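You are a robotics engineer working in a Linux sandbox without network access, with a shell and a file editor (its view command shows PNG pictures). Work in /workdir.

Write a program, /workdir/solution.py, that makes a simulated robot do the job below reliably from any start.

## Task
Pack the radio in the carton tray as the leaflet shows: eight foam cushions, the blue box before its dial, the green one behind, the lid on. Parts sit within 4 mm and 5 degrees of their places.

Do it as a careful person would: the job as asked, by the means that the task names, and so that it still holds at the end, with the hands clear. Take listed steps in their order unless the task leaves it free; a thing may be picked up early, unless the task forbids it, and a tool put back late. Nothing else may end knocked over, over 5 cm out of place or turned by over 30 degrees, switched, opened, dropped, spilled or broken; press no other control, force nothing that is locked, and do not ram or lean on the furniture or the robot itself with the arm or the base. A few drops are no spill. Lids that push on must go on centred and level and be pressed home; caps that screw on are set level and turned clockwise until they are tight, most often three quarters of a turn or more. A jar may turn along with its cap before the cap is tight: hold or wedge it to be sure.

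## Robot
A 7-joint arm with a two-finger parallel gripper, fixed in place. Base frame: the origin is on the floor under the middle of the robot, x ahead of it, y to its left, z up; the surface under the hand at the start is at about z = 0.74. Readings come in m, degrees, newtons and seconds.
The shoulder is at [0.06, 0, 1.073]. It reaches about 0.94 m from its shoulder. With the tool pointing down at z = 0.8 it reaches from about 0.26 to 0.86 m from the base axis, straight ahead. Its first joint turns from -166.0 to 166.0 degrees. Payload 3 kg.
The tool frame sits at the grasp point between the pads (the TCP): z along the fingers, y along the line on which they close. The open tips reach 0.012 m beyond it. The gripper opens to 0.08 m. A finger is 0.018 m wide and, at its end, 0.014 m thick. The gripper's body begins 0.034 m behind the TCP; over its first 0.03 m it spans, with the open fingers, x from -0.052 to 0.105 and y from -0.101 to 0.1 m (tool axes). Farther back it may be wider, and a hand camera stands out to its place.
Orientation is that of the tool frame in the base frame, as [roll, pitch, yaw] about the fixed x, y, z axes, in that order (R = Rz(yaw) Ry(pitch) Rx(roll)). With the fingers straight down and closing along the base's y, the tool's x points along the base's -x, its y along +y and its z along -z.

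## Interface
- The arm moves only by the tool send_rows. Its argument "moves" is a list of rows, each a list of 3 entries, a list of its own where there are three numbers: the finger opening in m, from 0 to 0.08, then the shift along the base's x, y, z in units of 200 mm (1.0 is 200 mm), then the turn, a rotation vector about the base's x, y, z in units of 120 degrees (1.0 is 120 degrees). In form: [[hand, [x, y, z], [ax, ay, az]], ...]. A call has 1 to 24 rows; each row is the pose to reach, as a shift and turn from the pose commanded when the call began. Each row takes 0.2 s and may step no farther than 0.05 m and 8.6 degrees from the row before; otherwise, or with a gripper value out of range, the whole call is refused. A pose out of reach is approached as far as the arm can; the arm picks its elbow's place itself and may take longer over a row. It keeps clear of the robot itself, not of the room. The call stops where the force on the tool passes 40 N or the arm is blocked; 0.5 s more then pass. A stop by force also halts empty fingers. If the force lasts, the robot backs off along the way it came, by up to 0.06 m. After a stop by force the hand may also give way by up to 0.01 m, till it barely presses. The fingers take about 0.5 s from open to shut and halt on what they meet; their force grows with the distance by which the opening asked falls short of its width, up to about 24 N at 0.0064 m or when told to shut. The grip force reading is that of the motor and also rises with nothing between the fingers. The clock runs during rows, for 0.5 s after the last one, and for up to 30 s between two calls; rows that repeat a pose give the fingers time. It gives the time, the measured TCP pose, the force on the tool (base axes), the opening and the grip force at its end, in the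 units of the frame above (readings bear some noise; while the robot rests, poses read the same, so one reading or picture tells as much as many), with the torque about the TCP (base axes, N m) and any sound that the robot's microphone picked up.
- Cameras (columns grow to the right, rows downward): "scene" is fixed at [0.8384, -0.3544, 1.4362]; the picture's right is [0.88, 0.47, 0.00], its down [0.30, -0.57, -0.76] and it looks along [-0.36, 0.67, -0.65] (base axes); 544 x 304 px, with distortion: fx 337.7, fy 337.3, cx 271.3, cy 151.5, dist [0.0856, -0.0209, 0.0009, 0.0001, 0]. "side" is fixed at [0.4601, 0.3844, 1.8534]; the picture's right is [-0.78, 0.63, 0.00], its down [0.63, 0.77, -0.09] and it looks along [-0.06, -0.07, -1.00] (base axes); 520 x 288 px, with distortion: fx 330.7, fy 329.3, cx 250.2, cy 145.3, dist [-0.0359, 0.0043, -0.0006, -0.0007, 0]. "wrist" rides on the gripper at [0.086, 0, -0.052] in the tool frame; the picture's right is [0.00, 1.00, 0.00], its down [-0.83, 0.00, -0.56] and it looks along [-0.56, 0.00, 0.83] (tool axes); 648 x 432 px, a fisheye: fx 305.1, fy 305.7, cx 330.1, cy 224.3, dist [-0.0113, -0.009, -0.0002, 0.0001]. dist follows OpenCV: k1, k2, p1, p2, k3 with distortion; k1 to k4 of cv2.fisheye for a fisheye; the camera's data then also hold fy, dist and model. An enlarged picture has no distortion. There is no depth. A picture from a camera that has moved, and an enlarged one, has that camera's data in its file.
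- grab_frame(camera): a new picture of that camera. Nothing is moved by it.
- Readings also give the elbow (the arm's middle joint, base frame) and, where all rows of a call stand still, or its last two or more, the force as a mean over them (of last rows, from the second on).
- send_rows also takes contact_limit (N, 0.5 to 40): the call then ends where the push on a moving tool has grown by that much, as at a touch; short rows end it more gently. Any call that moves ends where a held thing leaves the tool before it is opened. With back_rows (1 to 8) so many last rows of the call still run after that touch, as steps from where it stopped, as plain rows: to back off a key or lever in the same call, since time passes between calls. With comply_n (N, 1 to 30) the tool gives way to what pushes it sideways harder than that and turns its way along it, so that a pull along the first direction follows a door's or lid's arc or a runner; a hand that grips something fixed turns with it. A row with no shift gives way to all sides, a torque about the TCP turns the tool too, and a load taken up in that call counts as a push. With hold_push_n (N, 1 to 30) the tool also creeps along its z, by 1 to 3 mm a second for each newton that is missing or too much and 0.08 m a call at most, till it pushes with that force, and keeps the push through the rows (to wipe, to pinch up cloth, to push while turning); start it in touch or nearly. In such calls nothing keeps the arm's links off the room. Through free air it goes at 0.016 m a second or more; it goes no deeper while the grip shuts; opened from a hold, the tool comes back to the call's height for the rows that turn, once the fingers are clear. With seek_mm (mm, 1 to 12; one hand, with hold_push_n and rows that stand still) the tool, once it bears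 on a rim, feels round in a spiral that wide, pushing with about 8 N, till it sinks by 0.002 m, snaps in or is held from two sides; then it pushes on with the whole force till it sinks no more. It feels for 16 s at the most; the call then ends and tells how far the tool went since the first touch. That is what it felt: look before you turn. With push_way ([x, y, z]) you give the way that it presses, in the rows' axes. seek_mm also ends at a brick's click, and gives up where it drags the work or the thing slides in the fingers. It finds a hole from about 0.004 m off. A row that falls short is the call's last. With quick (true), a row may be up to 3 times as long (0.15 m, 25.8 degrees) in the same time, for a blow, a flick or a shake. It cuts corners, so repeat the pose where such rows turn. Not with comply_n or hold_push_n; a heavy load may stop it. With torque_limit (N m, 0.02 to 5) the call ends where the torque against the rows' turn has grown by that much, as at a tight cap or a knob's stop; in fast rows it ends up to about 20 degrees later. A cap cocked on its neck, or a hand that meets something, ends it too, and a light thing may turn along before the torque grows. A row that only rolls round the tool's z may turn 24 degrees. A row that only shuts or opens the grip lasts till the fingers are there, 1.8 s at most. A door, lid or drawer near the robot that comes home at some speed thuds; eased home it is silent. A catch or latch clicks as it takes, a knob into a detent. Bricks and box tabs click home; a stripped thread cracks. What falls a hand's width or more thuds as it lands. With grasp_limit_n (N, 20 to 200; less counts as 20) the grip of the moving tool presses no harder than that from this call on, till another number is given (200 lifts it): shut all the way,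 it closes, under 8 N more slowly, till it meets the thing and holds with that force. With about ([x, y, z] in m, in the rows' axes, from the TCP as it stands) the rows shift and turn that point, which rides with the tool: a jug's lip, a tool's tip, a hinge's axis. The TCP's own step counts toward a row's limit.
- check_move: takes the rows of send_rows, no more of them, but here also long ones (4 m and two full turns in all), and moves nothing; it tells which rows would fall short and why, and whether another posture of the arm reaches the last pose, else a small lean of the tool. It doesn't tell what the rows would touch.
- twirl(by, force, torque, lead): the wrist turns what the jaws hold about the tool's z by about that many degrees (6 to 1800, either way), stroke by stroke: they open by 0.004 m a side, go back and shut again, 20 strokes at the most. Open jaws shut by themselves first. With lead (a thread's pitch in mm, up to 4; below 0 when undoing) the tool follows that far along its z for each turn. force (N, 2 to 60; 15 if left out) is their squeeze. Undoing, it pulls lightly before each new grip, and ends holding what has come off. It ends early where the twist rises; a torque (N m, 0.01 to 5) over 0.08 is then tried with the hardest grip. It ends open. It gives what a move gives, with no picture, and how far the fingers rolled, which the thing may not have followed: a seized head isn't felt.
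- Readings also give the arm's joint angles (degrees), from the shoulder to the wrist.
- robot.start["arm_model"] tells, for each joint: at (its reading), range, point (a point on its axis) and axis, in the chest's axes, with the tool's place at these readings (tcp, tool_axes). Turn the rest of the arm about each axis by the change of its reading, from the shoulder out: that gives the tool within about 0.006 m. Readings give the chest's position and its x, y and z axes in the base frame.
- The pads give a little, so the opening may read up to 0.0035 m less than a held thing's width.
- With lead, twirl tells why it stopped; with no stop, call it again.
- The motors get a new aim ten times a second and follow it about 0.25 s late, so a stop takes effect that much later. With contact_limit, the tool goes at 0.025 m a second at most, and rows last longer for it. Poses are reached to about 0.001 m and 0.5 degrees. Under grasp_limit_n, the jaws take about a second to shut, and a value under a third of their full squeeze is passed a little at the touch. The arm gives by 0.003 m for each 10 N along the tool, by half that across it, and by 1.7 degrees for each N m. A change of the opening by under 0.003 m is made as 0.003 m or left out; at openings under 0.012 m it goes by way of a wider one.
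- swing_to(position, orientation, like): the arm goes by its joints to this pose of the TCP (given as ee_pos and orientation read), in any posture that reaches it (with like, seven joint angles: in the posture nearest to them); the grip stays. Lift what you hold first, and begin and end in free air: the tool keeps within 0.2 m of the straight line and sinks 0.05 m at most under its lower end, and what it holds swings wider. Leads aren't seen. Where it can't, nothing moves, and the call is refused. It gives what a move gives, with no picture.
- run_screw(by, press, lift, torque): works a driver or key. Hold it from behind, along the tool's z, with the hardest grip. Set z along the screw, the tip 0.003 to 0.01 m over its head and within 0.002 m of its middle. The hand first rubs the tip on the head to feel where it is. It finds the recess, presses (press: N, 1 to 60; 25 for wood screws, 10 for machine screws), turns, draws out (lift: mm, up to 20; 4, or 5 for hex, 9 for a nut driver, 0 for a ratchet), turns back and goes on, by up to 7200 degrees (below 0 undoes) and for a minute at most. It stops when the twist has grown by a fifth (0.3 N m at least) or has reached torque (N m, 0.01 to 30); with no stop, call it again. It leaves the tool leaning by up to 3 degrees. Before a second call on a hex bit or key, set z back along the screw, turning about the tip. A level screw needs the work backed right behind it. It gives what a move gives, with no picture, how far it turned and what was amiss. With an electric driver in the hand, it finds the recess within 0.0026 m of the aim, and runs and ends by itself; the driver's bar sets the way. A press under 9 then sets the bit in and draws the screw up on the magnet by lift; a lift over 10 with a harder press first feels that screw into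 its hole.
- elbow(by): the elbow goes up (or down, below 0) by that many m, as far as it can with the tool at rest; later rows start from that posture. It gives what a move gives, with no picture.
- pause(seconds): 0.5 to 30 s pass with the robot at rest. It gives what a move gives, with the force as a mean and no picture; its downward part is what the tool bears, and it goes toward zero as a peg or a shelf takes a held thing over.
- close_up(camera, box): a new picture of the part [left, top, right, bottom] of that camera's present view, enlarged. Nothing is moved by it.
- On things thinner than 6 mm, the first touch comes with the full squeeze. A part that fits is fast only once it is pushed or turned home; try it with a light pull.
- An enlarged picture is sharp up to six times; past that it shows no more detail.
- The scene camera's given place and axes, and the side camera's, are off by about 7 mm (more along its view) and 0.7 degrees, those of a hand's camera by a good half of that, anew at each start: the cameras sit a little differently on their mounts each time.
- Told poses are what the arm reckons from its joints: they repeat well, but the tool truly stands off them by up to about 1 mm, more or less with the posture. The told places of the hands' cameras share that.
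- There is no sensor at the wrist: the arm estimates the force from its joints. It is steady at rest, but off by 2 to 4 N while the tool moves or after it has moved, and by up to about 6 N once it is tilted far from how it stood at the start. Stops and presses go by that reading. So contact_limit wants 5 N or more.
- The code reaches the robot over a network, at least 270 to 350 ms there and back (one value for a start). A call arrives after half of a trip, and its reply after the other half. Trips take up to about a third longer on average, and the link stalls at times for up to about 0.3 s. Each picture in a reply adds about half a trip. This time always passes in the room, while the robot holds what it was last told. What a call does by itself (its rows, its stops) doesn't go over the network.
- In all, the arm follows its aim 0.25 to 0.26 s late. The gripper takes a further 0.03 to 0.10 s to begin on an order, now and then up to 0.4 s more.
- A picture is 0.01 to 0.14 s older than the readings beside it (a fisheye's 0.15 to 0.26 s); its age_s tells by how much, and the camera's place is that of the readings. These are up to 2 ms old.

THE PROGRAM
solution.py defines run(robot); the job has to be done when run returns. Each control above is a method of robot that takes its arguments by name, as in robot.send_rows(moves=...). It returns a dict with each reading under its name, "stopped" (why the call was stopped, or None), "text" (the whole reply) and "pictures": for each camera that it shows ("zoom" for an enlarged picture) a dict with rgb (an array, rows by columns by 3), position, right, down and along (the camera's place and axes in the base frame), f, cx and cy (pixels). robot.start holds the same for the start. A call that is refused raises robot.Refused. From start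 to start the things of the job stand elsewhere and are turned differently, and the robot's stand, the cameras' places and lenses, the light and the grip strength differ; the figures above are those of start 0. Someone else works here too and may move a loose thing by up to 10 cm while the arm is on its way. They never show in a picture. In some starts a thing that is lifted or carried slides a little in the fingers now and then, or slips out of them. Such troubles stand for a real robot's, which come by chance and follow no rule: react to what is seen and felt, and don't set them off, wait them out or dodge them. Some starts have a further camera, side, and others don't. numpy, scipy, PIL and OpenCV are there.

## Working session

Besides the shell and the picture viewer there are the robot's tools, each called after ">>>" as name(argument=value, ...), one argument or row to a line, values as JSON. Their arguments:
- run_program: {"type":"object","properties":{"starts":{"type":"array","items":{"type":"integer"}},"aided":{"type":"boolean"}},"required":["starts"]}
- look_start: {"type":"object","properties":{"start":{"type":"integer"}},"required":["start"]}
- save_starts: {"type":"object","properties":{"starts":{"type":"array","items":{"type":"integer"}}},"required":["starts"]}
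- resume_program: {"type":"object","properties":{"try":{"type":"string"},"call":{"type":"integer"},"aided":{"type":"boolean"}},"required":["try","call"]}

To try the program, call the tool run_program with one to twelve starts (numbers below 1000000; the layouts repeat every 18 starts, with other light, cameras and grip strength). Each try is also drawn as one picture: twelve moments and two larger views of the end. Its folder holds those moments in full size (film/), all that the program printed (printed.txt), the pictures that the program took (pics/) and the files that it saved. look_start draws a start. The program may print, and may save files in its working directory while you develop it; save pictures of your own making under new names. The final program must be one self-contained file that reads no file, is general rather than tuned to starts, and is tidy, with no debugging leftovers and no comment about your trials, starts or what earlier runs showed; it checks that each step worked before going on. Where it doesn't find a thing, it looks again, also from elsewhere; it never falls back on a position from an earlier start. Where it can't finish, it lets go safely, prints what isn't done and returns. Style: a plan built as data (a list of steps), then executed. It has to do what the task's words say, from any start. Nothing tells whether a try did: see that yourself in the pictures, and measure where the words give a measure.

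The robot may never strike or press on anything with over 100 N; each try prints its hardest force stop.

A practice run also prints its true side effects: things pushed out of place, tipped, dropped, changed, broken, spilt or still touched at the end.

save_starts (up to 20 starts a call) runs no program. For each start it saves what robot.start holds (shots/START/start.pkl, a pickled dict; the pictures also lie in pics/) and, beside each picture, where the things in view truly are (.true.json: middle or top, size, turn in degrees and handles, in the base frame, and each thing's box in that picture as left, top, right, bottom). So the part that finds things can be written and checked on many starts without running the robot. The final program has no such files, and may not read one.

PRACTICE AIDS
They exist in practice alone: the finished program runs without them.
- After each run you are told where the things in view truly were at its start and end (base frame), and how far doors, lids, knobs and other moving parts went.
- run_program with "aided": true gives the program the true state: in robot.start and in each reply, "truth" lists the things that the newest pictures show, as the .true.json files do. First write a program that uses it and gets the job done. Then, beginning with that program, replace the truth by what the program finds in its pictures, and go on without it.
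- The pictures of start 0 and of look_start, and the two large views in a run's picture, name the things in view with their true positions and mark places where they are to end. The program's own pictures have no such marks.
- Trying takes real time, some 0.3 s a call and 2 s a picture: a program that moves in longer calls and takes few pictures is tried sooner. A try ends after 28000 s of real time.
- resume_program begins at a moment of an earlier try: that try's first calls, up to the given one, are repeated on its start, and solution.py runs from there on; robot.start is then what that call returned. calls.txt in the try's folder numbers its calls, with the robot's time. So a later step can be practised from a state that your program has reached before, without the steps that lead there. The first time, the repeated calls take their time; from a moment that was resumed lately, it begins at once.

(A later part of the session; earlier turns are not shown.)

```bash
cd /workdir && wc -l src/*.py dev/hook.py && cat src/10_base.py src/20_shapes.py
```

```text
  107 src/10_base.py
  129 src/20_shapes.py
  272 src/30_vision.py
  117 src/40_arm.py
  217 src/50_scene.py
  420 src/60_steps.py
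  115 dev/hook.py
 1377 total
"""Packs the radio in its carton tray: cushions, radio, boxes, cushions, lid.

Every part is found in the wrist camera's pictures by fitting the edges of a block model to it.
Poses are 4 x 4 matrices; lengths are in metres and angles in radians.
"""
import functools
import itertools
from collections import Counter, namedtuple
from dataclasses import dataclass

import cv2
import numpy as np
from numpy.linalg import inv, norm
from scipy.optimize import least_squares
from scipy.spatial.transform import Rotation

MM = 0.001
DEG = np.pi / 180
TABLE_Z = 0.74


class Trouble(Exception):
    """The job can't be finished."""


class Dropped(Exception):
    """The held part has left the fingers."""


# ---------------------------------------------------------------- geometry

def pose(shift=(0, 0, 0), turn=(0, 0, 0)):
    matrix = np.eye(4)
    matrix[:3, :3] = Rotation.from_rotvec(turn).as_matrix()
    matrix[:3, 3] = shift
    return matrix


def upright(x, y, z, yaw=0.0):
    return pose((x, y, z), (0, 0, yaw))


def raised(frame, height):
    return pose((0, 0, height)) @ frame


def levelled(frame, height):
    return upright(*frame[:2, 3], height, yaw_of(frame))


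def motion(frame, change):
    """What a change along the frame's axes (shift, turn and a stretch along y) does in the base frame."""
    return frame @ pose(change[:3], change[3:6]) @ np.diag([1, 1 + change[6], 1, 1]) @ inv(frame)


def apply(frame, points):
    return np.asarray(points) @ frame[:3, :3].T + frame[:3, 3]


def turn_of(frame):
    return Rotation.from_matrix(frame[:3, :3]).as_rotvec()


def yaw_of(frame):
    return np.arctan2(frame[1, 0] - frame[0, 1], frame[0, 0] + frame[1, 1])


def lean_of(frame):
    return np.arccos(min(abs(frame[2, 2]), 1.0))


def wrap(angle, period=2 * np.pi):
    return (angle + period / 2) % period - period / 2


def unit(vectors):
    return vectors / (norm(vectors, axis=-1, keepdims=True) + 1e-12)


def corners_of(blocks):
    return np.array([corner for low, high in blocks for corner in itertools.product(*zip(low, high))])


def block(x0, x1, y0, y1, z0, z1):
    """The lower and upper corner of a block whose bounds are given in millimetres."""
    return np.sort([[x0, y0, z0], [x1, y1, z1]], axis=0) * MM


def slab(length, width, z0, z1):
    return block(-length / 2, length / 2, -width / 2, width / 2, z0, z1)


def inside(points, blocks):
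    points = points[..., None, :]
    return ((points > blocks[:, 0]) & (points < blocks[:, 1])).all(axis=-1).any(axis=-1)


def blocked(points, eye, blocks):
    """Tells for each point whether one of the blocks lies between it and the eye."""
    rays = (eye - points + 1e-9)[:, None]
    first = (blocks[:, 0] - points[:, None]) / rays
    second = (blocks[:, 1] - points[:, None]) / rays
    enter = np.minimum(first, second).max(axis=2)
    leave = np.maximum(first, second).min(axis=2)
    return ((leave > np.maximum(enter, 0)) & (enter < 1)).any(axis=1)


# ---------------------------------------------------------------- the parts

Edges = namedtuple("Edges", "points along first second convex")


def edges_of(blocks, spacing):
    """Points on the edges of joined blocks, with each edge's direction and its two faces' normals."""
    quadrants = np.array(list(itertools.product((-1, 1), repeat=2)))
    found = []
    for (low, high), axis, corner in itertools.product(blocks, range(3), quadrants):
        axes = np.roll(np.eye(3), -axis, axis=0)
        count = int((high - low)[axis] / min(spacing, norm(high - low) / 8))
        for number in range(count):
            point = low + (high - low) * (0.5 + np.r_[(number + 0.5) / count - 0.5, corner / 2] @ axes)
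            solid = inside(point + 0.1 * MM * quadrants @ axes[1:], blocks)
            if solid.sum() in (1, 3):
                convex = solid.sum() == 1
                outward = -quadrants[solid][0] if convex else quadrants[~solid][0]
                found.append((point, axes[0], outward[0] * axes[1], outward[1] * axes[2], convex))
    return Edges(*map(np.array, zip(*found)))


class Shape:
    """A kind of part in one of the ways it can rest: blocks in a frame whose origin is under its middle.

    Its colour is a range of log(red / green) and one of log(blue / green). Its outline from above repeats after
    a turn by its period. Trim is a handle or a label on the body.
    """

    def __init__(self, name, body, colour, rounding=0.4, period=180, trim=(), soft=False):
        self.name = name
        self.soft = soft
        self.body = np.array(body)
        self.blocks = np.array([*body, *trim])
        self.size = np.ptp(np.concatenate(body), axis=0)
        self.colour = np.array(colour).T
        self.period = period * DEG
        self.edges = edges_of(self.blocks, norm(self.size) / 30)
        shares = np.array(list(itertools.product(np.linspace(0.15, 0.85, 5), np.linspace(0.2, 0.8, 3), [1])))
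        self.skin = np.concatenate([low + (high - low) * shares + (0, 0, 0.2 * MM) for low, high in body])
        on_body = inside(self.edges.points, self.body + [[-0.1 * MM], [0.1 * MM]])
        self.rounding = rounding * MM * (on_body & self.edges.convex)


def cushion(plate, walls, period):
    body = [slab(56, 56, *plate), block(-28, -10, -28, 28, *walls), block(-10, 28, -28, -10, *walls)]
    return Shape("cushion", body, ((-0.07, 0.07), (-0.1, 0.06)), rounding=1.7, period=period, soft=True)


def box(name, colour):
    """A box that stands, lies flat or lies on its edge. Lying, it has the end with the barcode towards -y."""
    ways = ((slab(76, 15, 0, 120), []),
            (slab(76, 120, 0, 15), [block(-19, 19, -48, -30, 15, 15.3)]),
            (slab(15, 120, 0, 76), [block(-7.8, 7.8, -48, -30, 19, 57)]))
    return [Shape(name, [body], colour, rounding=1, trim=label, soft=True) for body, label in ways]


def tray_body(length, width, wall, floor, height):
    x, y = length / 2 - wall, width / 2 - wall
    ends = [block(side * x, side * length / 2, -width / 2, width / 2, floor, height) for side in (-1, 1)]
    sides = [block(-x, x, side * y, side * width / 2, floor, height) for side in (-1, 1)]
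    return [slab(length, width, 0, floor)] + ends + sides


CARTON = ((0.08, 0.4), (-0.6, -0.17))
TRAY = Shape("tray", tray_body(204, 154, 2.7, 3.7, 33.6), CARTON)
LOW_CAP = cushion((0, 18), (18, 56), period=360)
HIGH_CAP = cushion((38, 56), (0, 38), period=90)
RADIO = Shape("radio", [slab(160, 110, 0, 90)], ((0.35, 1.6), (-0.3, 0.1)), rounding=5, trim=[slab(68, 16, 98, 106.4)])
BLUE_BOX, *BLUE_LYING = box("blue box", ((-1.4, -0.1), (0.15, 1.2)))
GREEN_BOX, *GREEN_LYING = box("green box", ((-1.3, -0.33), (-0.9, -0.14)))
LID = Shape("lid", [slab(207, 157, 0, 26)], CARTON,
            trim=[slab(72, 16.5, 40, 48), *(block(side * 36, side * 44.5, -8, 8, 26, 26.3) for side in (-1, 1))])
RACK = Shape("rack", [slab(76, 40, 0, 22)], CARTON)
CAPS = [LOW_CAP, HIGH_CAP]
BOXES = [BLUE_BOX, GREEN_BOX]
LYING = BLUE_LYING + GREEN_LYING
SHAPES = [TRAY, RADIO, LID] + CAPS + BOXES + LYING
QUARTER_TURNS = Rotation.create_group("O").as_rotvec()


@dataclass(eq=False)
class Part:
    shape: Shape
    pose: np.ndarray

    @property
    def middle(self):
        return apply(self.pose, (0, 0, self.shape.size[2] / 2))

    @property
    def outline(self):
        return apply(self.pose, self.shape.edges.points)

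    def spans(self, points, margin):
        """Which points lie over or under the part, grown by the margin."""
        return (abs(apply(inv(self.pose), points)[..., :2]) < self.shape.size[:2] / 2 + margin).all(axis=-1)


def moved(parts, move):
    return [Part(part.shape, move @ part.pose) for part in parts]


def stances(part, shape):
    """The poses in which that shape fills the same space as the part; a lying box keeps its top."""
    core = apply(part.pose, corners_of(part.shape.body + [[MM], [-MM]]))
    centred = part.pose @ pose((0, 0, part.shape.size[2] / 2))
    poses = [centred @ pose(turn=turn) @ pose((0, 0, -shape.size[2] / 2)) for turn in QUARTER_TURNS]
    if part.shape in LYING and shape in BOXES:
        poses = [stance for stance in poses if stance[:3, 2] @ part.pose[:3, 1] > 0.5]
    return [stance for stance in poses if inside(apply(inv(stance), core), shape.body).all()]


def touches(points, parts, aside, above):
    """Whether a point is in or under one of the parts, grown by these margins."""
    growth = [(-aside, -aside, -1), (aside, aside, above)]
    return any(inside(apply(inv(part.pose), points), part.shape.blocks + growth).any() for part in parts)


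def finger_blocks(opening):
    half = opening / MM / 2
    tips = [block(-9.5, 9.5, side * half, side * (half + 14), -10, 12) for side in (-1, 1)]
    return np.array(tips + [block(-11, 11, side * half, side * (half + 27), -34, -10) for side in (-1, 1)])


# The gripper's body, the camera and the wrist, in the tool's frame.
HAND = np.array([block(-52, 35, -102, 102, -100, -34), block(35, 105, -22, 22, -100, -34), slab(130, 130, -260, -100)])
```

```bash
cd /workdir && cat src/30_vision.py src/40_arm.py
```

```text
# ---------------------------------------------------------------- seeing

Fit = namedtuple("Fit", "parts score count change", defaults=[None])
BLURS = (4.0, 2.0, 1.0)
FEWEST_POINTS = 12


def freedom(shift, turn, stretch=1e-5):
    """How far a pose may be off: millimetres along and degrees about each axis, and a share of its width."""
    return np.r_[np.multiply(shift, MM), np.multiply(turn, DEG), stretch]


def sample(image, pixels):
    places = pixels.reshape(-1, pixels.shape[-2], 2).astype(np.float32)
    values = cv2.remap(image, places, None, cv2.INTER_LINEAR, borderMode=cv2.BORDER_REPLICATE)
    return values.reshape(pixels.shape[:-1] + image.shape[2:])


def doubled(normals):
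    """Directions at twice their angle, so that opposite ones are alike."""
    return np.stack([normals[..., 0] ** 2 - normals[..., 1] ** 2, 2 * normals[..., 0] * normals[..., 1]], axis=-1)


def hue_of(rgb):
    logs = np.log(rgb + 12)
    return logs[..., [0, 2]] - logs[..., [1]]


def likeness(rgb, shape):
    """1 where the colour is the shape's, falling to 0 for other colours."""
    hue = hue_of(rgb)
    return np.clip(1 - norm(hue - np.clip(hue, *shape.colour), axis=-1) / 0.06, 0, 1).astype(np.float32)


def grain_of(rgb):
    """The doubled normal of the edge at each pixel: of length 1 at a clear edge, short in a plain area."""
    layers = np.dstack([np.log(rgb.mean(axis=2) + 30), 1.5 * hue_of(cv2.GaussianBlur(rgb, None, 0.8))])
    slopes = np.stack([cv2.Sobel(layers, -1, 1, 0), cv2.Sobel(layers, -1, 0, 1)], axis=-1) / 8
    return doubled(slopes).sum(axis=2) / ((slopes ** 2).sum(axis=(2, 3))[..., None] + 0.015 ** 2)


def told_pose(picture):
    axes = np.column_stack([picture["right"], picture["down"], picture["along"]])
    return pose(picture["position"], Rotation.from_matrix(axes).as_rotvec())


class View:
    """A picture of the wrist camera, which is told to sit at mount on the tool and is off that by skew."""

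    def __init__(self, picture, opening, mount, skew):
        self.rgb = cv2.GaussianBlur(picture["rgb"].astype(np.float32), None, 0.6)
        self.focus = np.array([picture["f"], picture["fy"]])
        self.centre = np.array([picture["cx"], picture["cy"]])
        self.bend = np.r_[picture["dist"][3::-1], 1]
        self.told = told_pose(picture)
        self.camera = self.told @ skew
        self.tool = self.told @ inv(mount)
        self.hand = np.vstack([finger_blocks(opening), HAND[:1]])
        grain = grain_of(self.rgb)
        self.grain = {blur: cv2.GaussianBlur(grain, None, blur) for blur in BLURS}

    def project(self, points, camera=None):
        local = apply(inv(self.camera if camera is None else camera), points)
        angle = np.arctan2(norm(local[..., :2], axis=-1), local[..., 2]).clip(max=1.3)
        return self.centre + self.focus * unit(local[..., :2]) * (angle * np.polyval(self.bend, angle ** 2))[..., None]

    def shows(self, points, parts=()):
        """Which points are in the picture, hidden neither by the hand nor by one of the parts."""
        pixels = self.project(points)
        shown = ((pixels > 4) & (pixels < np.subtract(self.rgb.shape[1::-1], 5))).all(axis=1)
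        shown &= norm((pixels - self.centre) / self.focus, axis=1) < 56 * DEG
        for frame, blocks in [(self.tool, self.hand)] + [(part.pose, part.shape.blocks) for part in parts]:
            back = inv(frame)
            shown[shown] = ~blocked(apply(back, points[shown]), apply(back, self.camera[:3, 3]), blocks)
        return shown

    def edges(self, part, everything):
        """The part's edge points that are in view; a rounded edge is seen where the line of sight grazes it."""
        points, along, first, second, convex = part.shape.edges
        rays = apply(inv(part.pose), self.camera[:3, 3]) - points
        facing = np.column_stack([(unit(rays) * first).sum(axis=1), (unit(rays) * second).sum(axis=1)])
        outline = convex & (facing.prod(axis=1) < 0)
        outward = unit(np.where(outline[:, None], abs(facing[:, 1:]) * first + abs(facing[:, :1]) * second,
                                first + second))
        seen = outline | (facing.min(axis=1) > 0.05)
        seen &= self.shows(apply(part.pose, points + 0.2 * MM * (first + second)), everything)
        points = apply(part.pose, points + part.shape.rounding[:, None] * (outward - first - second))[seen]
        pixels = self.project(points)
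        ways = unit(self.project(points + MM * along[seen] @ part.pose[:3, :3].T) - pixels)
        blur = 0.5 * part.shape.rounding * ~outline * self.focus[0] / norm(rays, axis=1)
        return points, pixels, ways[:, ::-1] * (1, -1), blur[seen]


@dataclass
class Sight:
    """Edge points in a view: their pixels, their edges' normals there, and how blurred those are."""
    view: View
    points: np.ndarray
    pixels: np.ndarray
    normals: np.ndarray
    blur: np.ndarray

    def agreement(self, blur=BLURS[-1], shifts=0):
        """For each point, how well the picture has an edge there that runs the right way."""
        return (sample(self.view.grain[blur], self.pixels + shifts) * doubled(self.normals)).sum(axis=-1)

    def snapped(self, reach):
        """The pixels moved across their edges onto the picture's, without those that meet none."""
        steps = np.arange(-reach - 1, reach + 1.1, 0.5)
        across = self.pixels[:, None] + steps[:, None] * self.normals[:, None]
        ways = self.normals[:, None, ::-1] * (1, -1)
        lines = np.mean([sample(self.view.rgb, across + side * ways) for side in (-3, -1.5, 0, 1.5, 3)], axis=0)
        slope = norm(lines[:, 2:] - lines[:, :-2], axis=-1) / (norm(lines.mean(axis=1), axis=-1)[:, None] + 50)
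        before, here, after = slope[:, :-2], slope[:, 1:-1], slope[:, 2:]
        peaks = ((here >= before) & (here > after)) * here * np.exp(-2 * (steps[2:-2] / reach) ** 2)
        best = np.arange(len(peaks)), peaks.argmax(axis=1)
        offsets = steps[2:-2][best[1]] + 0.25 * ((after - before) / (abs(2 * here - before - after) + 1e-9))[best]
        pixels = self.pixels + offsets[:, None] * self.normals
        blur = np.hypot(self.blur, 0.03 / (here[best] + 1e-9))
        met = peaks[best] > 0.01
        return Sight(self.view, self.points[met], pixels[met], self.normals[met], blur[met])

    def shifts(self, move, camera=None):
        return self.view.project(apply(move, self.points), camera) - self.pixels

    def misfit(self, move, camera=None):
        return (self.shifts(move, camera) * self.normals).sum(axis=1) / np.hypot(0.8, self.blur)


def sights_of(views, parts, others):
    """What each of the views shows of the parts, if that is enough to go by."""
    sights = [Sight(view, *map(np.concatenate, zip(*[view.edges(part, [*parts, *others]) for part in parts])))
              for view in views]
    return [sight for sight in sights if len(sight.points) >= FEWEST_POINTS]


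def best_change(errors, spread, first):
    """The change, expected to be of about the size of spread, that makes all errors but the stray ones small."""
    def costs(scaled):
        gaps = errors(scaled * spread)
        return np.r_[np.sign(gaps) * np.sqrt(np.log1p(gaps ** 2)), scaled]

    return least_squares(costs, first / spread, xtol=1e-4, ftol=1e-4, max_nfev=25).x * spread


def search(sights, spread, frame):
    """Tries many changes of pose, ever closer to those that agree best with the pictures."""
    slopes = [(sight, 10 * np.array([sight.shifts(motion(frame, change)) for change in np.diag(spread / 10)]))
              for sight in sights]
    across = np.hstack([(slope * sight.normals).sum(axis=2) for sight, slope in slopes])
    pixels_moved = np.sqrt((across ** 2).mean(axis=1)) + 1e-6
    random = np.random.default_rng(0)
    tries = np.vstack([0 * spread, random.normal(size=(1500, len(spread)))])
    for blur in np.repeat(BLURS, 2):
        scores = np.hstack([sight.agreement(blur, np.tensordot(tries, slope, 1)) for sight, slope in slopes])
        best = tries[np.argsort(0.003 * (tries ** 2).sum(axis=1) - scores.mean(axis=1))[:30]]
        jitter = random.normal(size=(600, len(spread))) * np.minimum(0.6 * blur / pixels_moved, 0.4)
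        tries = np.vstack([best, np.repeat(best, 20, axis=0) + jitter])
    return best[0] * spread


def judge(views, parts, others):
    """Scores parts where they are taken to be, from 0 to 1, by their edges and their upper faces' colour."""
    sights = sights_of(views, parts, others)
    if not sights:
        return Fit(parts, 0.0, 0)
    colours = []
    for view, part in itertools.product(views, parts):
        skin = apply(part.pose, part.shape.skin)
        colours.extend(likeness(sample(view.rgb, view.project(skin)), part.shape)[view.shows(skin, [*parts, *others])])
    colour = min(np.mean(colours) / 0.6, 1) if len(colours) > 3 else 1
    agreement = np.concatenate([sight.agreement() for sight in sights])
    return Fit(parts, agreement.mean() * colour, len(agreement))


def evidence(found):
    """Grows with each edge point that the pictures bear out and falls with each that they don't."""
    return (found.score - 0.35) * found.count


def fit(views, parts, others, spread, frame=None):
    """Moves the parts, as one body and by about spread along the frame's axes, to where the pictures have them."""
    frame = parts[0].pose if frame is None else frame
    change = 0 * spread
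    for reach in (None, 4, 3, 2):
        back = inv(motion(frame, change))
        sights = sights_of(views, moved(parts, motion(frame, change)), others)
        if sights and reach is None:
            change = search(sights, spread, frame)
        elif sights:
            sights = [sight.snapped(reach) for sight in sights]
            change = best_change(lambda new: np.hstack([sight.misfit(motion(frame, new) @ back) for sight in sights]),
                                 spread, change)
    return judge(views, moved(parts, motion(frame, change)), others)._replace(change=change)


def fit_warily(views, parts, others, spreads, frame):
    """The fit within the first, narrow spread, unless that within the second is clearly better."""
    narrow, wide = [fit(views, parts, others, spread, frame) for spread in spreads]
    return wide if wide.score > narrow.score + 0.03 else narrow


def guises(part):
    """What else a part with this outline could be: a cushion opens up or down, towards any corner."""
    if part.shape in CAPS:
        return [Part(shape, part.pose @ upright(0, 0, 0, turn * 90 * DEG)) for shape in CAPS for turn in range(4)]
    return [part] + [Part(part.shape, part.pose @ upright(0, 0, 0, np.pi))] * (part.shape in LYING)


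def recognise(views, part, others, spread):
    """Fits a loose part, then takes the guise that the pictures bear out best."""
    found = fit(views, [part], others, spread)
    likeliest = sorted(guises(found.parts[0]), key=lambda guise: -evidence(judge(views, [guise], others)))
    return max([fit(views, [guise], others, spread / 3) for guise in likeliest[:2]], key=evidence)


def spot(view, shape, count, ground=TABLE_Z + 5 * MM):
    """Likely poses of such a part at that height, found by its top face in a picture redrawn as from above."""
    step = max(shape.size[0] / 45, 2 * MM)
    level = ground + shape.size[2]
    eye, along = view.camera[:3, 3], view.camera[:3, 2]
    extent = np.arange(-1.1, 1.1, step / (eye[2] - level)) * (eye[2] - level)
    x, y = np.meshgrid(*[extent + eye[axis] + along[axis] * (eye[2] - level) for axis in (0, 1)])
    places = np.dstack([x, y, np.full_like(x, level)])
    blurred = cv2.GaussianBlur(view.rgb, None, 0.3 * step * view.focus[0] / (eye[2] - level))
    above = sample(blurred, view.project(places))
    shown = view.shows(places.reshape(-1, 3)).reshape(x.shape).astype(np.float32)
    grain = cv2.GaussianBlur(grain_of(above), None, 1.0) * shown[..., None]
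    layers = [grain[..., 0], grain[..., 1], likeness(above, shape) * shown]

    outline = abs(shape.edges.points[:, 2] - shape.size[2]) < 0.5 * MM
    radius = int(norm(shape.size[:2]) / 2 / step) + 1
    cells = np.dstack([*np.meshgrid(*[np.arange(-radius, radius + 1) * step] * 2), np.zeros((2 * radius + 1,) * 2)])
    yaws = np.arange(0, shape.period, 6 * DEG)
    scores = []
    for yaw in yaws:
        turn = upright(0, 0, 0, yaw)
        columns, rows = (apply(turn, shape.edges.points[outline])[:, :2] / step + radius).round().astype(int).T
        rim = np.zeros(cells.shape[:2] + (2,))
        np.add.at(rim, (rows, columns), -doubled(apply(turn, shape.edges.along[outline])) / outline.sum())
        face = (abs(apply(inv(turn), cells)[..., :2]) < shape.size[:2] / 2 - step).all(axis=-1)
        first, second, colour = (cv2.filter2D(layer, -1, kernel, borderType=cv2.BORDER_CONSTANT)
                                 for layer, kernel in zip(layers, (rim[..., 0], rim[..., 1], face / face.sum())))
        scores.append((first + second) * colour)
    best, best_yaw = np.max(scores, axis=0), yaws[np.argmax(scores, axis=0)]
    poses = []
    while len(poses) < count and best.max() > 0.12:
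        peak = np.unravel_index(best.argmax(), best.shape)
        poses.append(upright(x[peak], y[peak], ground, best_yaw[peak]))
        best[np.hypot(x - x[peak], y - y[peak]) < 0.4 * shape.size[1]] = 0
    return poses


def calibrate(views, tray):
    """The camera's skew on its mount that makes views of the tray from several sides agree."""
    sights = []
    for view in views:
        found = fit([view], [tray], [], freedom((5, 5, 4), (0.5, 0.5, 1.5)))
        if found.score > 0.6:
            sights.append((sights_of([view], found.parts, [])[0].snapped(2), inv(found.parts[0].pose)))
    if len(sights) < 4:
        return None
    level = levelled(tray.pose, TABLE_Z)

    def errors(change):
        skew, tray_pose = pose(change[:3], change[3:6]), level @ upright(*change[6:8], 0, change[8])
        return np.hstack([sight.misfit(tray_pose @ back, sight.view.told @ skew) for sight, back in sights])

    change = best_change(errors, np.r_[freedom((4, 4, 6), (0.5, 0.5, 0.5))[:6], 0.01, 0.01, 3 * DEG], np.zeros(9))
    return pose(change[:3], change[3:6]) if np.median(abs(errors(change))) < 0.8 else None


# ---------------------------------------------------------------- the arm

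SHOULDER = np.array([0.06, 0.0, 1.073])
FINGERS_DOWN = np.diag([-1.0, 1.0, -1.0, 1.0])
WIDE_OPEN = 0.08


def tool_at(position, heading, pitch=0.0):
    """Fingers down, the camera looking along the heading; a pitch above zero lifts the camera's side."""
    return upright(*position, heading) @ FINGERS_DOWN @ pose(turn=(0, pitch, 0))


def bearing(position):
    return np.arctan2(position[1] - SHOULDER[1], position[0] - SHOULDER[0])


def around(azimuth, radius, height):
    return np.array([SHOULDER[0] + radius * np.cos(azimuth), SHOULDER[1] + radius * np.sin(azimuth), height])


def wrist_turn(tool):
    """How far the last joint stands from the middle of its range."""
    return wrap(yaw_of(tool @ FINGERS_DOWN) - bearing(tool[:3, 3]) - 45 * DEG)


def reachable(tool):
    """Whether the arm gets there with a bent elbow and room left in the wrist, which bends farthest outward."""
    flange = tool[:3, 3] - 0.207 * tool[:3, 2] - SHOULDER
    along = flange @ tool[:3, 2]
    stretch = np.hypot(along, norm(flange - along * tool[:3, 2]) - 0.088)
    outward = abs(wrap(np.arctan2(tool[1, 2], tool[0, 2]) - bearing(tool[:3, 3]))) < 50 * DEG
    upright_enough = -tool[2, 2] > np.cos((68 if outward else 38) * DEG)
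    return upright_enough and 0.24 < stretch < 0.705 and abs(wrist_turn(tool)) < 135 * DEG


def waypoints(start, goal, step):
    """Poses on an arc round the robot to the goal, turning the way round that the last joint allows."""
    ends = []
    for tool in (start, goal):
        azimuth = bearing(tool[:3, 3])
        heading = wrist_turn(tool) + azimuth + 45 * DEG
        lean = turn_of(tool @ inv(tool_at((0, 0, 0), heading)))
        ends.append(np.r_[azimuth, norm(tool[:2, 3] - SHOULDER[:2]), tool[2, 3], heading, lean])
    change = ends[1] - ends[0]
    length = norm(change[:3] * (max(ends[0][1], ends[1][1]), 1, 1))
    count = int(max(length / step, (abs(change[3]) + norm(change[4:])) / (8 * DEG))) + 1
    return [pose(around(*at[:3]), at[4:]) @ tool_at((0, 0, 0), at[3]) for at in np.linspace(*ends, count + 1)[1:]]


class Arm:
    """Moves the tool to poses in the base frame.

    Rows count from the commanded pose, so that pose (aim) is kept here and checked against the readings.
    """

    def __init__(self, robot):
        self.robot = robot
        self.read(robot.start)
        self.aim = self.tool.copy()
        self.agreed = 1
        self.opening = WIDE_OPEN

    def read(self, reply):
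        turn = Rotation.from_euler("xyz", reply["orientation"], degrees=True).as_rotvec()
        self.tool = pose(reply["ee_pos"], turn)
        self.width = reply["gripper_width"]
        self.force = np.array(reply["contact_force"])
        self.elbow = np.array(reply["elbow"])
        self.stopped = reply["stopped"]

    def send(self, poses, openings=None, **options):
        openings = [self.opening] * len(poses) if openings is None else openings
        rows = [[float(opening), ((to[:3, 3] - self.aim[:3, 3]) / 0.2).tolist(),
                 (turn_of(to @ inv(self.aim)) / (120 * DEG)).tolist()] for to, opening in zip(poses, openings)]
        self.opening = openings[-1]
        self.read(self.robot.send_rows(moves=rows, **options))
        self.aim = poses[-1].copy()
        if self.stopped or norm(self.tool[:3, 3] - self.aim[:3, 3]) > 6 * MM:
            self.aim, self.agreed = self.tool.copy(), 0
            return False
        return True

    def move(self, *goals, step=0.04, touch=None, free=True):
        """Goes through the goals, and ends early at a push of touch newtons. Tells whether it arrived."""
        poses = [self.aim]
        for goal in goals:
            poses += waypoints(poses[-1], goal, step) + [goal]
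        options = {"contact_limit": touch} if touch else {}
        for first in range(1, len(poses), 20):
            if not self.send(poses[first:first + 20], **options):
                return False
            sideways = (self.elbow - SHOULDER) @ (around(bearing(self.aim[:3, 3]) + 90 * DEG, 1, 0) - around(0, 0, 0))
            if abs(sideways) > 0.12 and not touch:
                self.read(self.robot.elbow(by=0.2))
        if free:
            self.agreed += 1
            share = max(1 / self.agreed, 0.1)
            shift = share * (self.tool[:3, 3] - self.aim[:3, 3])
            self.aim[:3, :3] = pose(turn=share * turn_of(self.tool @ inv(self.aim)))[:3, :3] @ self.aim[:3, :3]
            self.aim[:3, 3] += shift
        return True

    def swing(self, goal):
        """Goes to a pose in free air by the joints, which also sets the elbow upright. Tells whether it arrived."""
        angles = Rotation.from_matrix(goal[:3, :3]).as_euler("xyz", degrees=True).tolist()
        posture = [float(bearing(goal[:3, 3]) / DEG), 15, 0, 95, 0, 80, 0]
        try:
            self.read(self.robot.swing_to(position=goal[:3, 3].tolist(), orientation=angles, like=posture))
        except self.robot.Refused:
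            return False
        self.aim, self.agreed = self.tool.copy(), 0
        return not self.stopped

    def set_fingers(self, opening, **options):
        self.send([self.aim], [opening], **options)
```

```bash
cd /workdir && cat src/50_scene.py
```

```text
# ---------------------------------------------------------------- the scene

ROUGHLY = freedom((6, 6, 3), (0.2, 0.2, 4))
NEARBY = freedom((8, 8, 4), (2, 2, 5))
LEVEL = freedom((3, 3, 0.4), (0.15, 0.15, 1.5))
CLOSELY = freedom((1.2, 1.2, 0.4), (0.15, 0.15, 0.8))
UNMOVED = freedom((0.3, 0.3, 0.3), (0.1, 0.1, 0.15))
STAYED = freedom((0.15, 1.2, 0.15), (1, 0.1, 1))
SLID = freedom((3, 1.2, 4), (1, 3, 1))
GOOD_SCORE = 0.55
BOARD_Z = TABLE_Z + 10 * MM
LOOKOUT_Z = 1.11
# Rounds of places to look from, as degrees round the robot and metres from it.
LOOKOUTS = ([(80, 0.64), (65, 0.48), (45, 0.6), (25, 0.48), (10, 0.66), (-10, 0.55)],
            [(100, 0.55), (75, 0.5), (55, 0.7), (35, 0.42), (25, 0.7), (0, 0.45), (-20, 0.68), (-45, 0.55)],
            [(130, 0.55), (90, 0.7), (55, 0.45), (40, 0.72), (10, 0.55), (-5, 0.72), (-70, 0.55), (-105, 0.55)])
# Degrees of heading, metres and degrees of pitch from which the tray is seen to calibrate the camera.
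STATIONS = ((-70, 0.3, 0), (-10, 0.22, -12), (45, 0.33, 15), (105, 0.22, 0), (165, 0.3, 0), (45, 0.24, -20))
HAND_POINTS = np.concatenate([np.mgrid[low[0]:high[0]:9j, low[1]:high[1]:17j, low[2]:high[2]:3j].reshape(3, -1).T
                              for low, high in HAND])


@functools.cache
def finger_points(opening):
    return edges_of(finger_blocks(opening), 3 * MM).points


def is_clear(tools, opening, obstacles, aside, above, load=()):
    """Whether the hand, with the points of its load, keeps these margins from the obstacles and the boards."""
    bulk = np.concatenate([apply(tool, np.vstack([HAND_POINTS, *load])) for tool in tools])
    fingers = np.concatenate([apply(tool, finger_points(opening)) for tool in tools])
    return bulk[:, 2].min() > BOARD_Z + above and not touches(np.vstack([bulk, fingers]), obstacles, aside, above)


def collides(part, others):
    """Whether the part would fill some of the same space as one of the others."""
    def enters(first, second):
        core = corners_of(first.shape.body + [[3 * MM], [-3 * MM]])
        return inside(apply(inv(second.pose) @ first.pose, np.vstack([core, core / 2 + core.mean(axis=0) / 2])),
                      second.shape.body).any()

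    return any(enters(part, other) or enters(other, part) for other in others)


class Scene:
    """Knows where the parts are (loose, held or in the pack, which begins with the tray) and moves among them."""

    def __init__(self, robot, shapes):
        self.robot = robot
        self.arm = Arm(robot)
        self.mount = inv(self.arm.tool) @ told_pose(robot.start["pictures"]["wrist"])
        self.skew = np.eye(4)
        self.names = Counter(shape.name for shape in shapes)
        self.loose, self.pack, self.racks = [], [], {}
        self.held = self.grip = self.grip_width = None

    def standing(self, *but):
        return [part for part in self.loose + self.pack if part not in but]

    def obstacles(self, *but):
        return self.standing(*but) + list(self.racks.values())

    def missing(self):
        return self.names - Counter(part.shape.name for part in self.standing())

    def travel(self, goal):
        """Goes up, across and down to the goal, no higher than the parts on the way call for."""
        start = self.arm.aim
        load = [apply(inv(self.grip), self.held.shape.edges.points)] if self.held else []
        for height in np.arange(min(start[2, 3], goal[2, 3]), 1.3, 0.01):
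            ends = [raised(end, max(height - end[2, 3], 0)) for end in (start, goal)]
            if is_clear(waypoints(*ends, 0.02), self.arm.opening, self.obstacles(), 15 * MM, 12 * MM, load):
                break
        return self.arm.move(*ends, goal, free=not self.held)

    def look(self):
        picture = self.robot.grab_frame(camera="wrist")["pictures"]["wrist"]
        return [View(picture, self.arm.width, self.mount, self.skew)]

    def look_at(self, target, distance, headings, pitches=(0, -10, -20, -30)):
        """The view of the target from the first of the headings and pitches that the arm can take, if any."""
        in_view = apply(self.mount, distance * np.array([0, -np.sin(8 * DEG), np.cos(8 * DEG)]))
        for pitch, heading in itertools.product(np.multiply(pitches, DEG), headings):
            tool = tool_at(target - apply(tool_at((0, 0, 0), heading, pitch), in_view), heading, pitch)
            if reachable(tool) and is_clear([tool], self.arm.opening, self.obstacles(), 15 * MM, 20 * MM):
                return self.look() if self.travel(tool) else []
        return []

    def look_round(self, target, distance, yaw, pitches=(-10, -20, 0, -30)):
        """Two views of the target, along or square to that yaw, from as near the robot's side as can be."""
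        headings = yaw + np.arange(4) * 90 * DEG
        views = []
        for heading in sorted(headings, key=lambda heading: abs(wrap(heading - bearing(target) - 10 * DEG))):
            if len(views) < 2:
                views += self.look_at(target, distance, heading + np.array([0, 20, -20]) * DEG, pitches)
        return views

    def discover(self, views):
        """Adds the missing parts that the views show, the most evident ones first."""
        fits = []
        for view, shape in itertools.product(views, [shape for shape in SHAPES if shape.name in self.missing()]):
            for place in spot(view, shape, 8 if shape in CAPS else 3):
                if not collides(Part(shape, place), self.standing()):
                    fits.append(recognise([view], Part(shape, place), self.standing(), ROUGHLY))
        for found in sorted(fits, key=evidence, reverse=True):
            part, = found.parts
            if found.score > 0.5 and part.shape.name in self.missing() and not collides(part, self.standing()):
                self.loose.append(part)

    def survey(self, name):
        """Looks over the table, each time from other places, until no part of that name is missing."""
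        for lookouts in LOOKOUTS:
            if name not in self.missing():
                return
            tools = [tool_at(around(azimuth * DEG, radius, LOOKOUT_Z), azimuth * DEG, 12 * DEG)
                     for azimuth, radius in lookouts]
            if norm(tools[-1] - self.arm.aim) < norm(tools[0] - self.arm.aim):
                tools.reverse()
            self.arm.move(raised(self.arm.aim, LOOKOUT_Z - self.arm.aim[2, 3]))
            self.discover([view for tool in tools if self.arm.swing(tool) for view in self.look()])

    def search_round(self, place):
        """Looks from above for the missing parts near a place where one was last known to be."""
        target = (*place[:2], TABLE_Z + 0.03)
        for turn in (0, 60, -60):
            if self.missing():
                self.discover(self.look_at(target, 0.36, bearing(place) + (turn + np.array([0, 30, -30])) * DEG))

    def inspect(self, part):
        """Looks closely at a loose part, across its corners, and returns it as it is seen, or None if it is gone."""
        views = self.look_round(part.middle, 0.12 + norm(part.shape.size), yaw_of(part.pose) + 45 * DEG)
        self.loose.remove(part)
        found = recognise(views, part, self.standing(), NEARBY)
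        if found.score < GOOD_SCORE:
            self.search_round(part.middle)
            return None
        part, = found.parts
        if lean_of(part.pose) < 2 * DEG:
            part, = fit(views, [Part(part.shape, levelled(part.pose, part.pose[2, 3]))], self.standing(), CLOSELY).parts
        self.loose.append(part)
        return part

    def locate(self, name, order=lambda part: 0):
        """The first loose part of that name in the given order, freshly seen."""
        for _ in range(6):
            self.survey(name)
            known = [part for part in self.loose if part.shape.name == name]
            part = self.inspect(min(known, key=order)) if known else None
            if part:
                return part
            if not known:
                break
        raise Trouble(f"no {name} is to be seen")

    def begin(self):
        """Finds the parts, and by the tray how the camera sits on the hand."""
        for name in self.names:
            self.survey(name)
        tray = self.locate(TRAY.name)
        views = [view for turn, distance, pitch in STATIONS
                 for view in self.look_at(tray.middle, distance, [bearing(tray.middle) + turn * DEG], [pitch])]
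        skew = calibrate(views, tray)
        if skew is not None:
            self.skew = skew
            tray = self.locate(TRAY.name)
            self.loose.remove(tray)
            self.pack = [Part(TRAY, levelled(tray.pose, TABLE_Z))]

    def squashed(self):
        """The held part as it looks: a soft one shrinks as a whole along the line on which the fingers close."""
        share = min((self.arm.width + 0.6 * MM) / self.grip_width, 1) if self.held.shape.soft else 1
        return Part(self.held.shape, self.arm.tool @ np.diag([1, share, 1, 1]) @ inv(self.grip))

    def see_held(self, views):
        """Updates the grip and tells whether the held part was seen; it has slid only if that fits clearly better."""
        stretch = 0.6 * MM / self.arm.width if self.held.shape.soft else 1e-5
        spreads = [np.r_[spread[:6], stretch] for spread in (STAYED, SLID)]
        found = fit_warily(views, [self.squashed()], self.standing(), spreads, self.arm.tool)
        if found.score > GOOD_SCORE:
            self.grip = self.grip @ inv(pose(found.change[:3], found.change[3:6]))
        return found.score > GOOD_SCORE

    def see_group(self, views, group, spreads):
        """Updates the places of parts that stand together, and tells whether they were seen."""
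        middle = raised(group[0].pose, np.mean([part.middle[2] for part in group]) - group[0].pose[2, 3])
        others = self.standing(*group) + ([self.squashed()] if self.held else [])
        found = fit_warily(views, group, others, spreads, middle)
        if found.score < GOOD_SCORE:
            return False
        for part in group:
            part.pose = motion(middle, found.change * (1, 1, 0, 0, 0, 1, 0)) @ part.pose
        return True

    def see_pack(self):
        """Two views in which the pack is seen; if it has been moved, it is sought from above first."""
        for distance in (0.36, 0.42, None):
            tray = self.pack[0]
            middle = np.mean([part.middle for part in self.pack], axis=0)
            views = self.look_round(middle, 0.28, yaw_of(tray.pose) + 45 * DEG)
            if self.see_group(views, self.pack, (CLOSELY, ROUGHLY)):
                return views
            if distance:
                self.find_pack(self.look_round(middle, distance, yaw_of(tray.pose), (10, 0, -10)))
        raise Trouble("the pack isn't to be seen")

    def find_pack(self, views):
        """Moves the pack to where the views best bear it out, going by the tray's rim or the radio's top."""
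        moves = [np.eye(4)]
        for view, base in itertools.product(views, [part for part in self.pack if part.shape in (TRAY, RADIO)]):
            for place in spot(view, base.shape, 3, base.pose[2, 3]):
                yaw = yaw_of(base.pose) + wrap(yaw_of(place) - yaw_of(base.pose), np.pi)
                moves.append(upright(*place[:3, 3], yaw) @ inv(base.pose))
        best = max([fit(views, moved(self.pack, move), self.loose, ROUGHLY) for move in moves], key=evidence)
        for part, seen in zip(self.pack, best.parts):
            part.pose = levelled(seen.pose, part.pose[2, 3])
```

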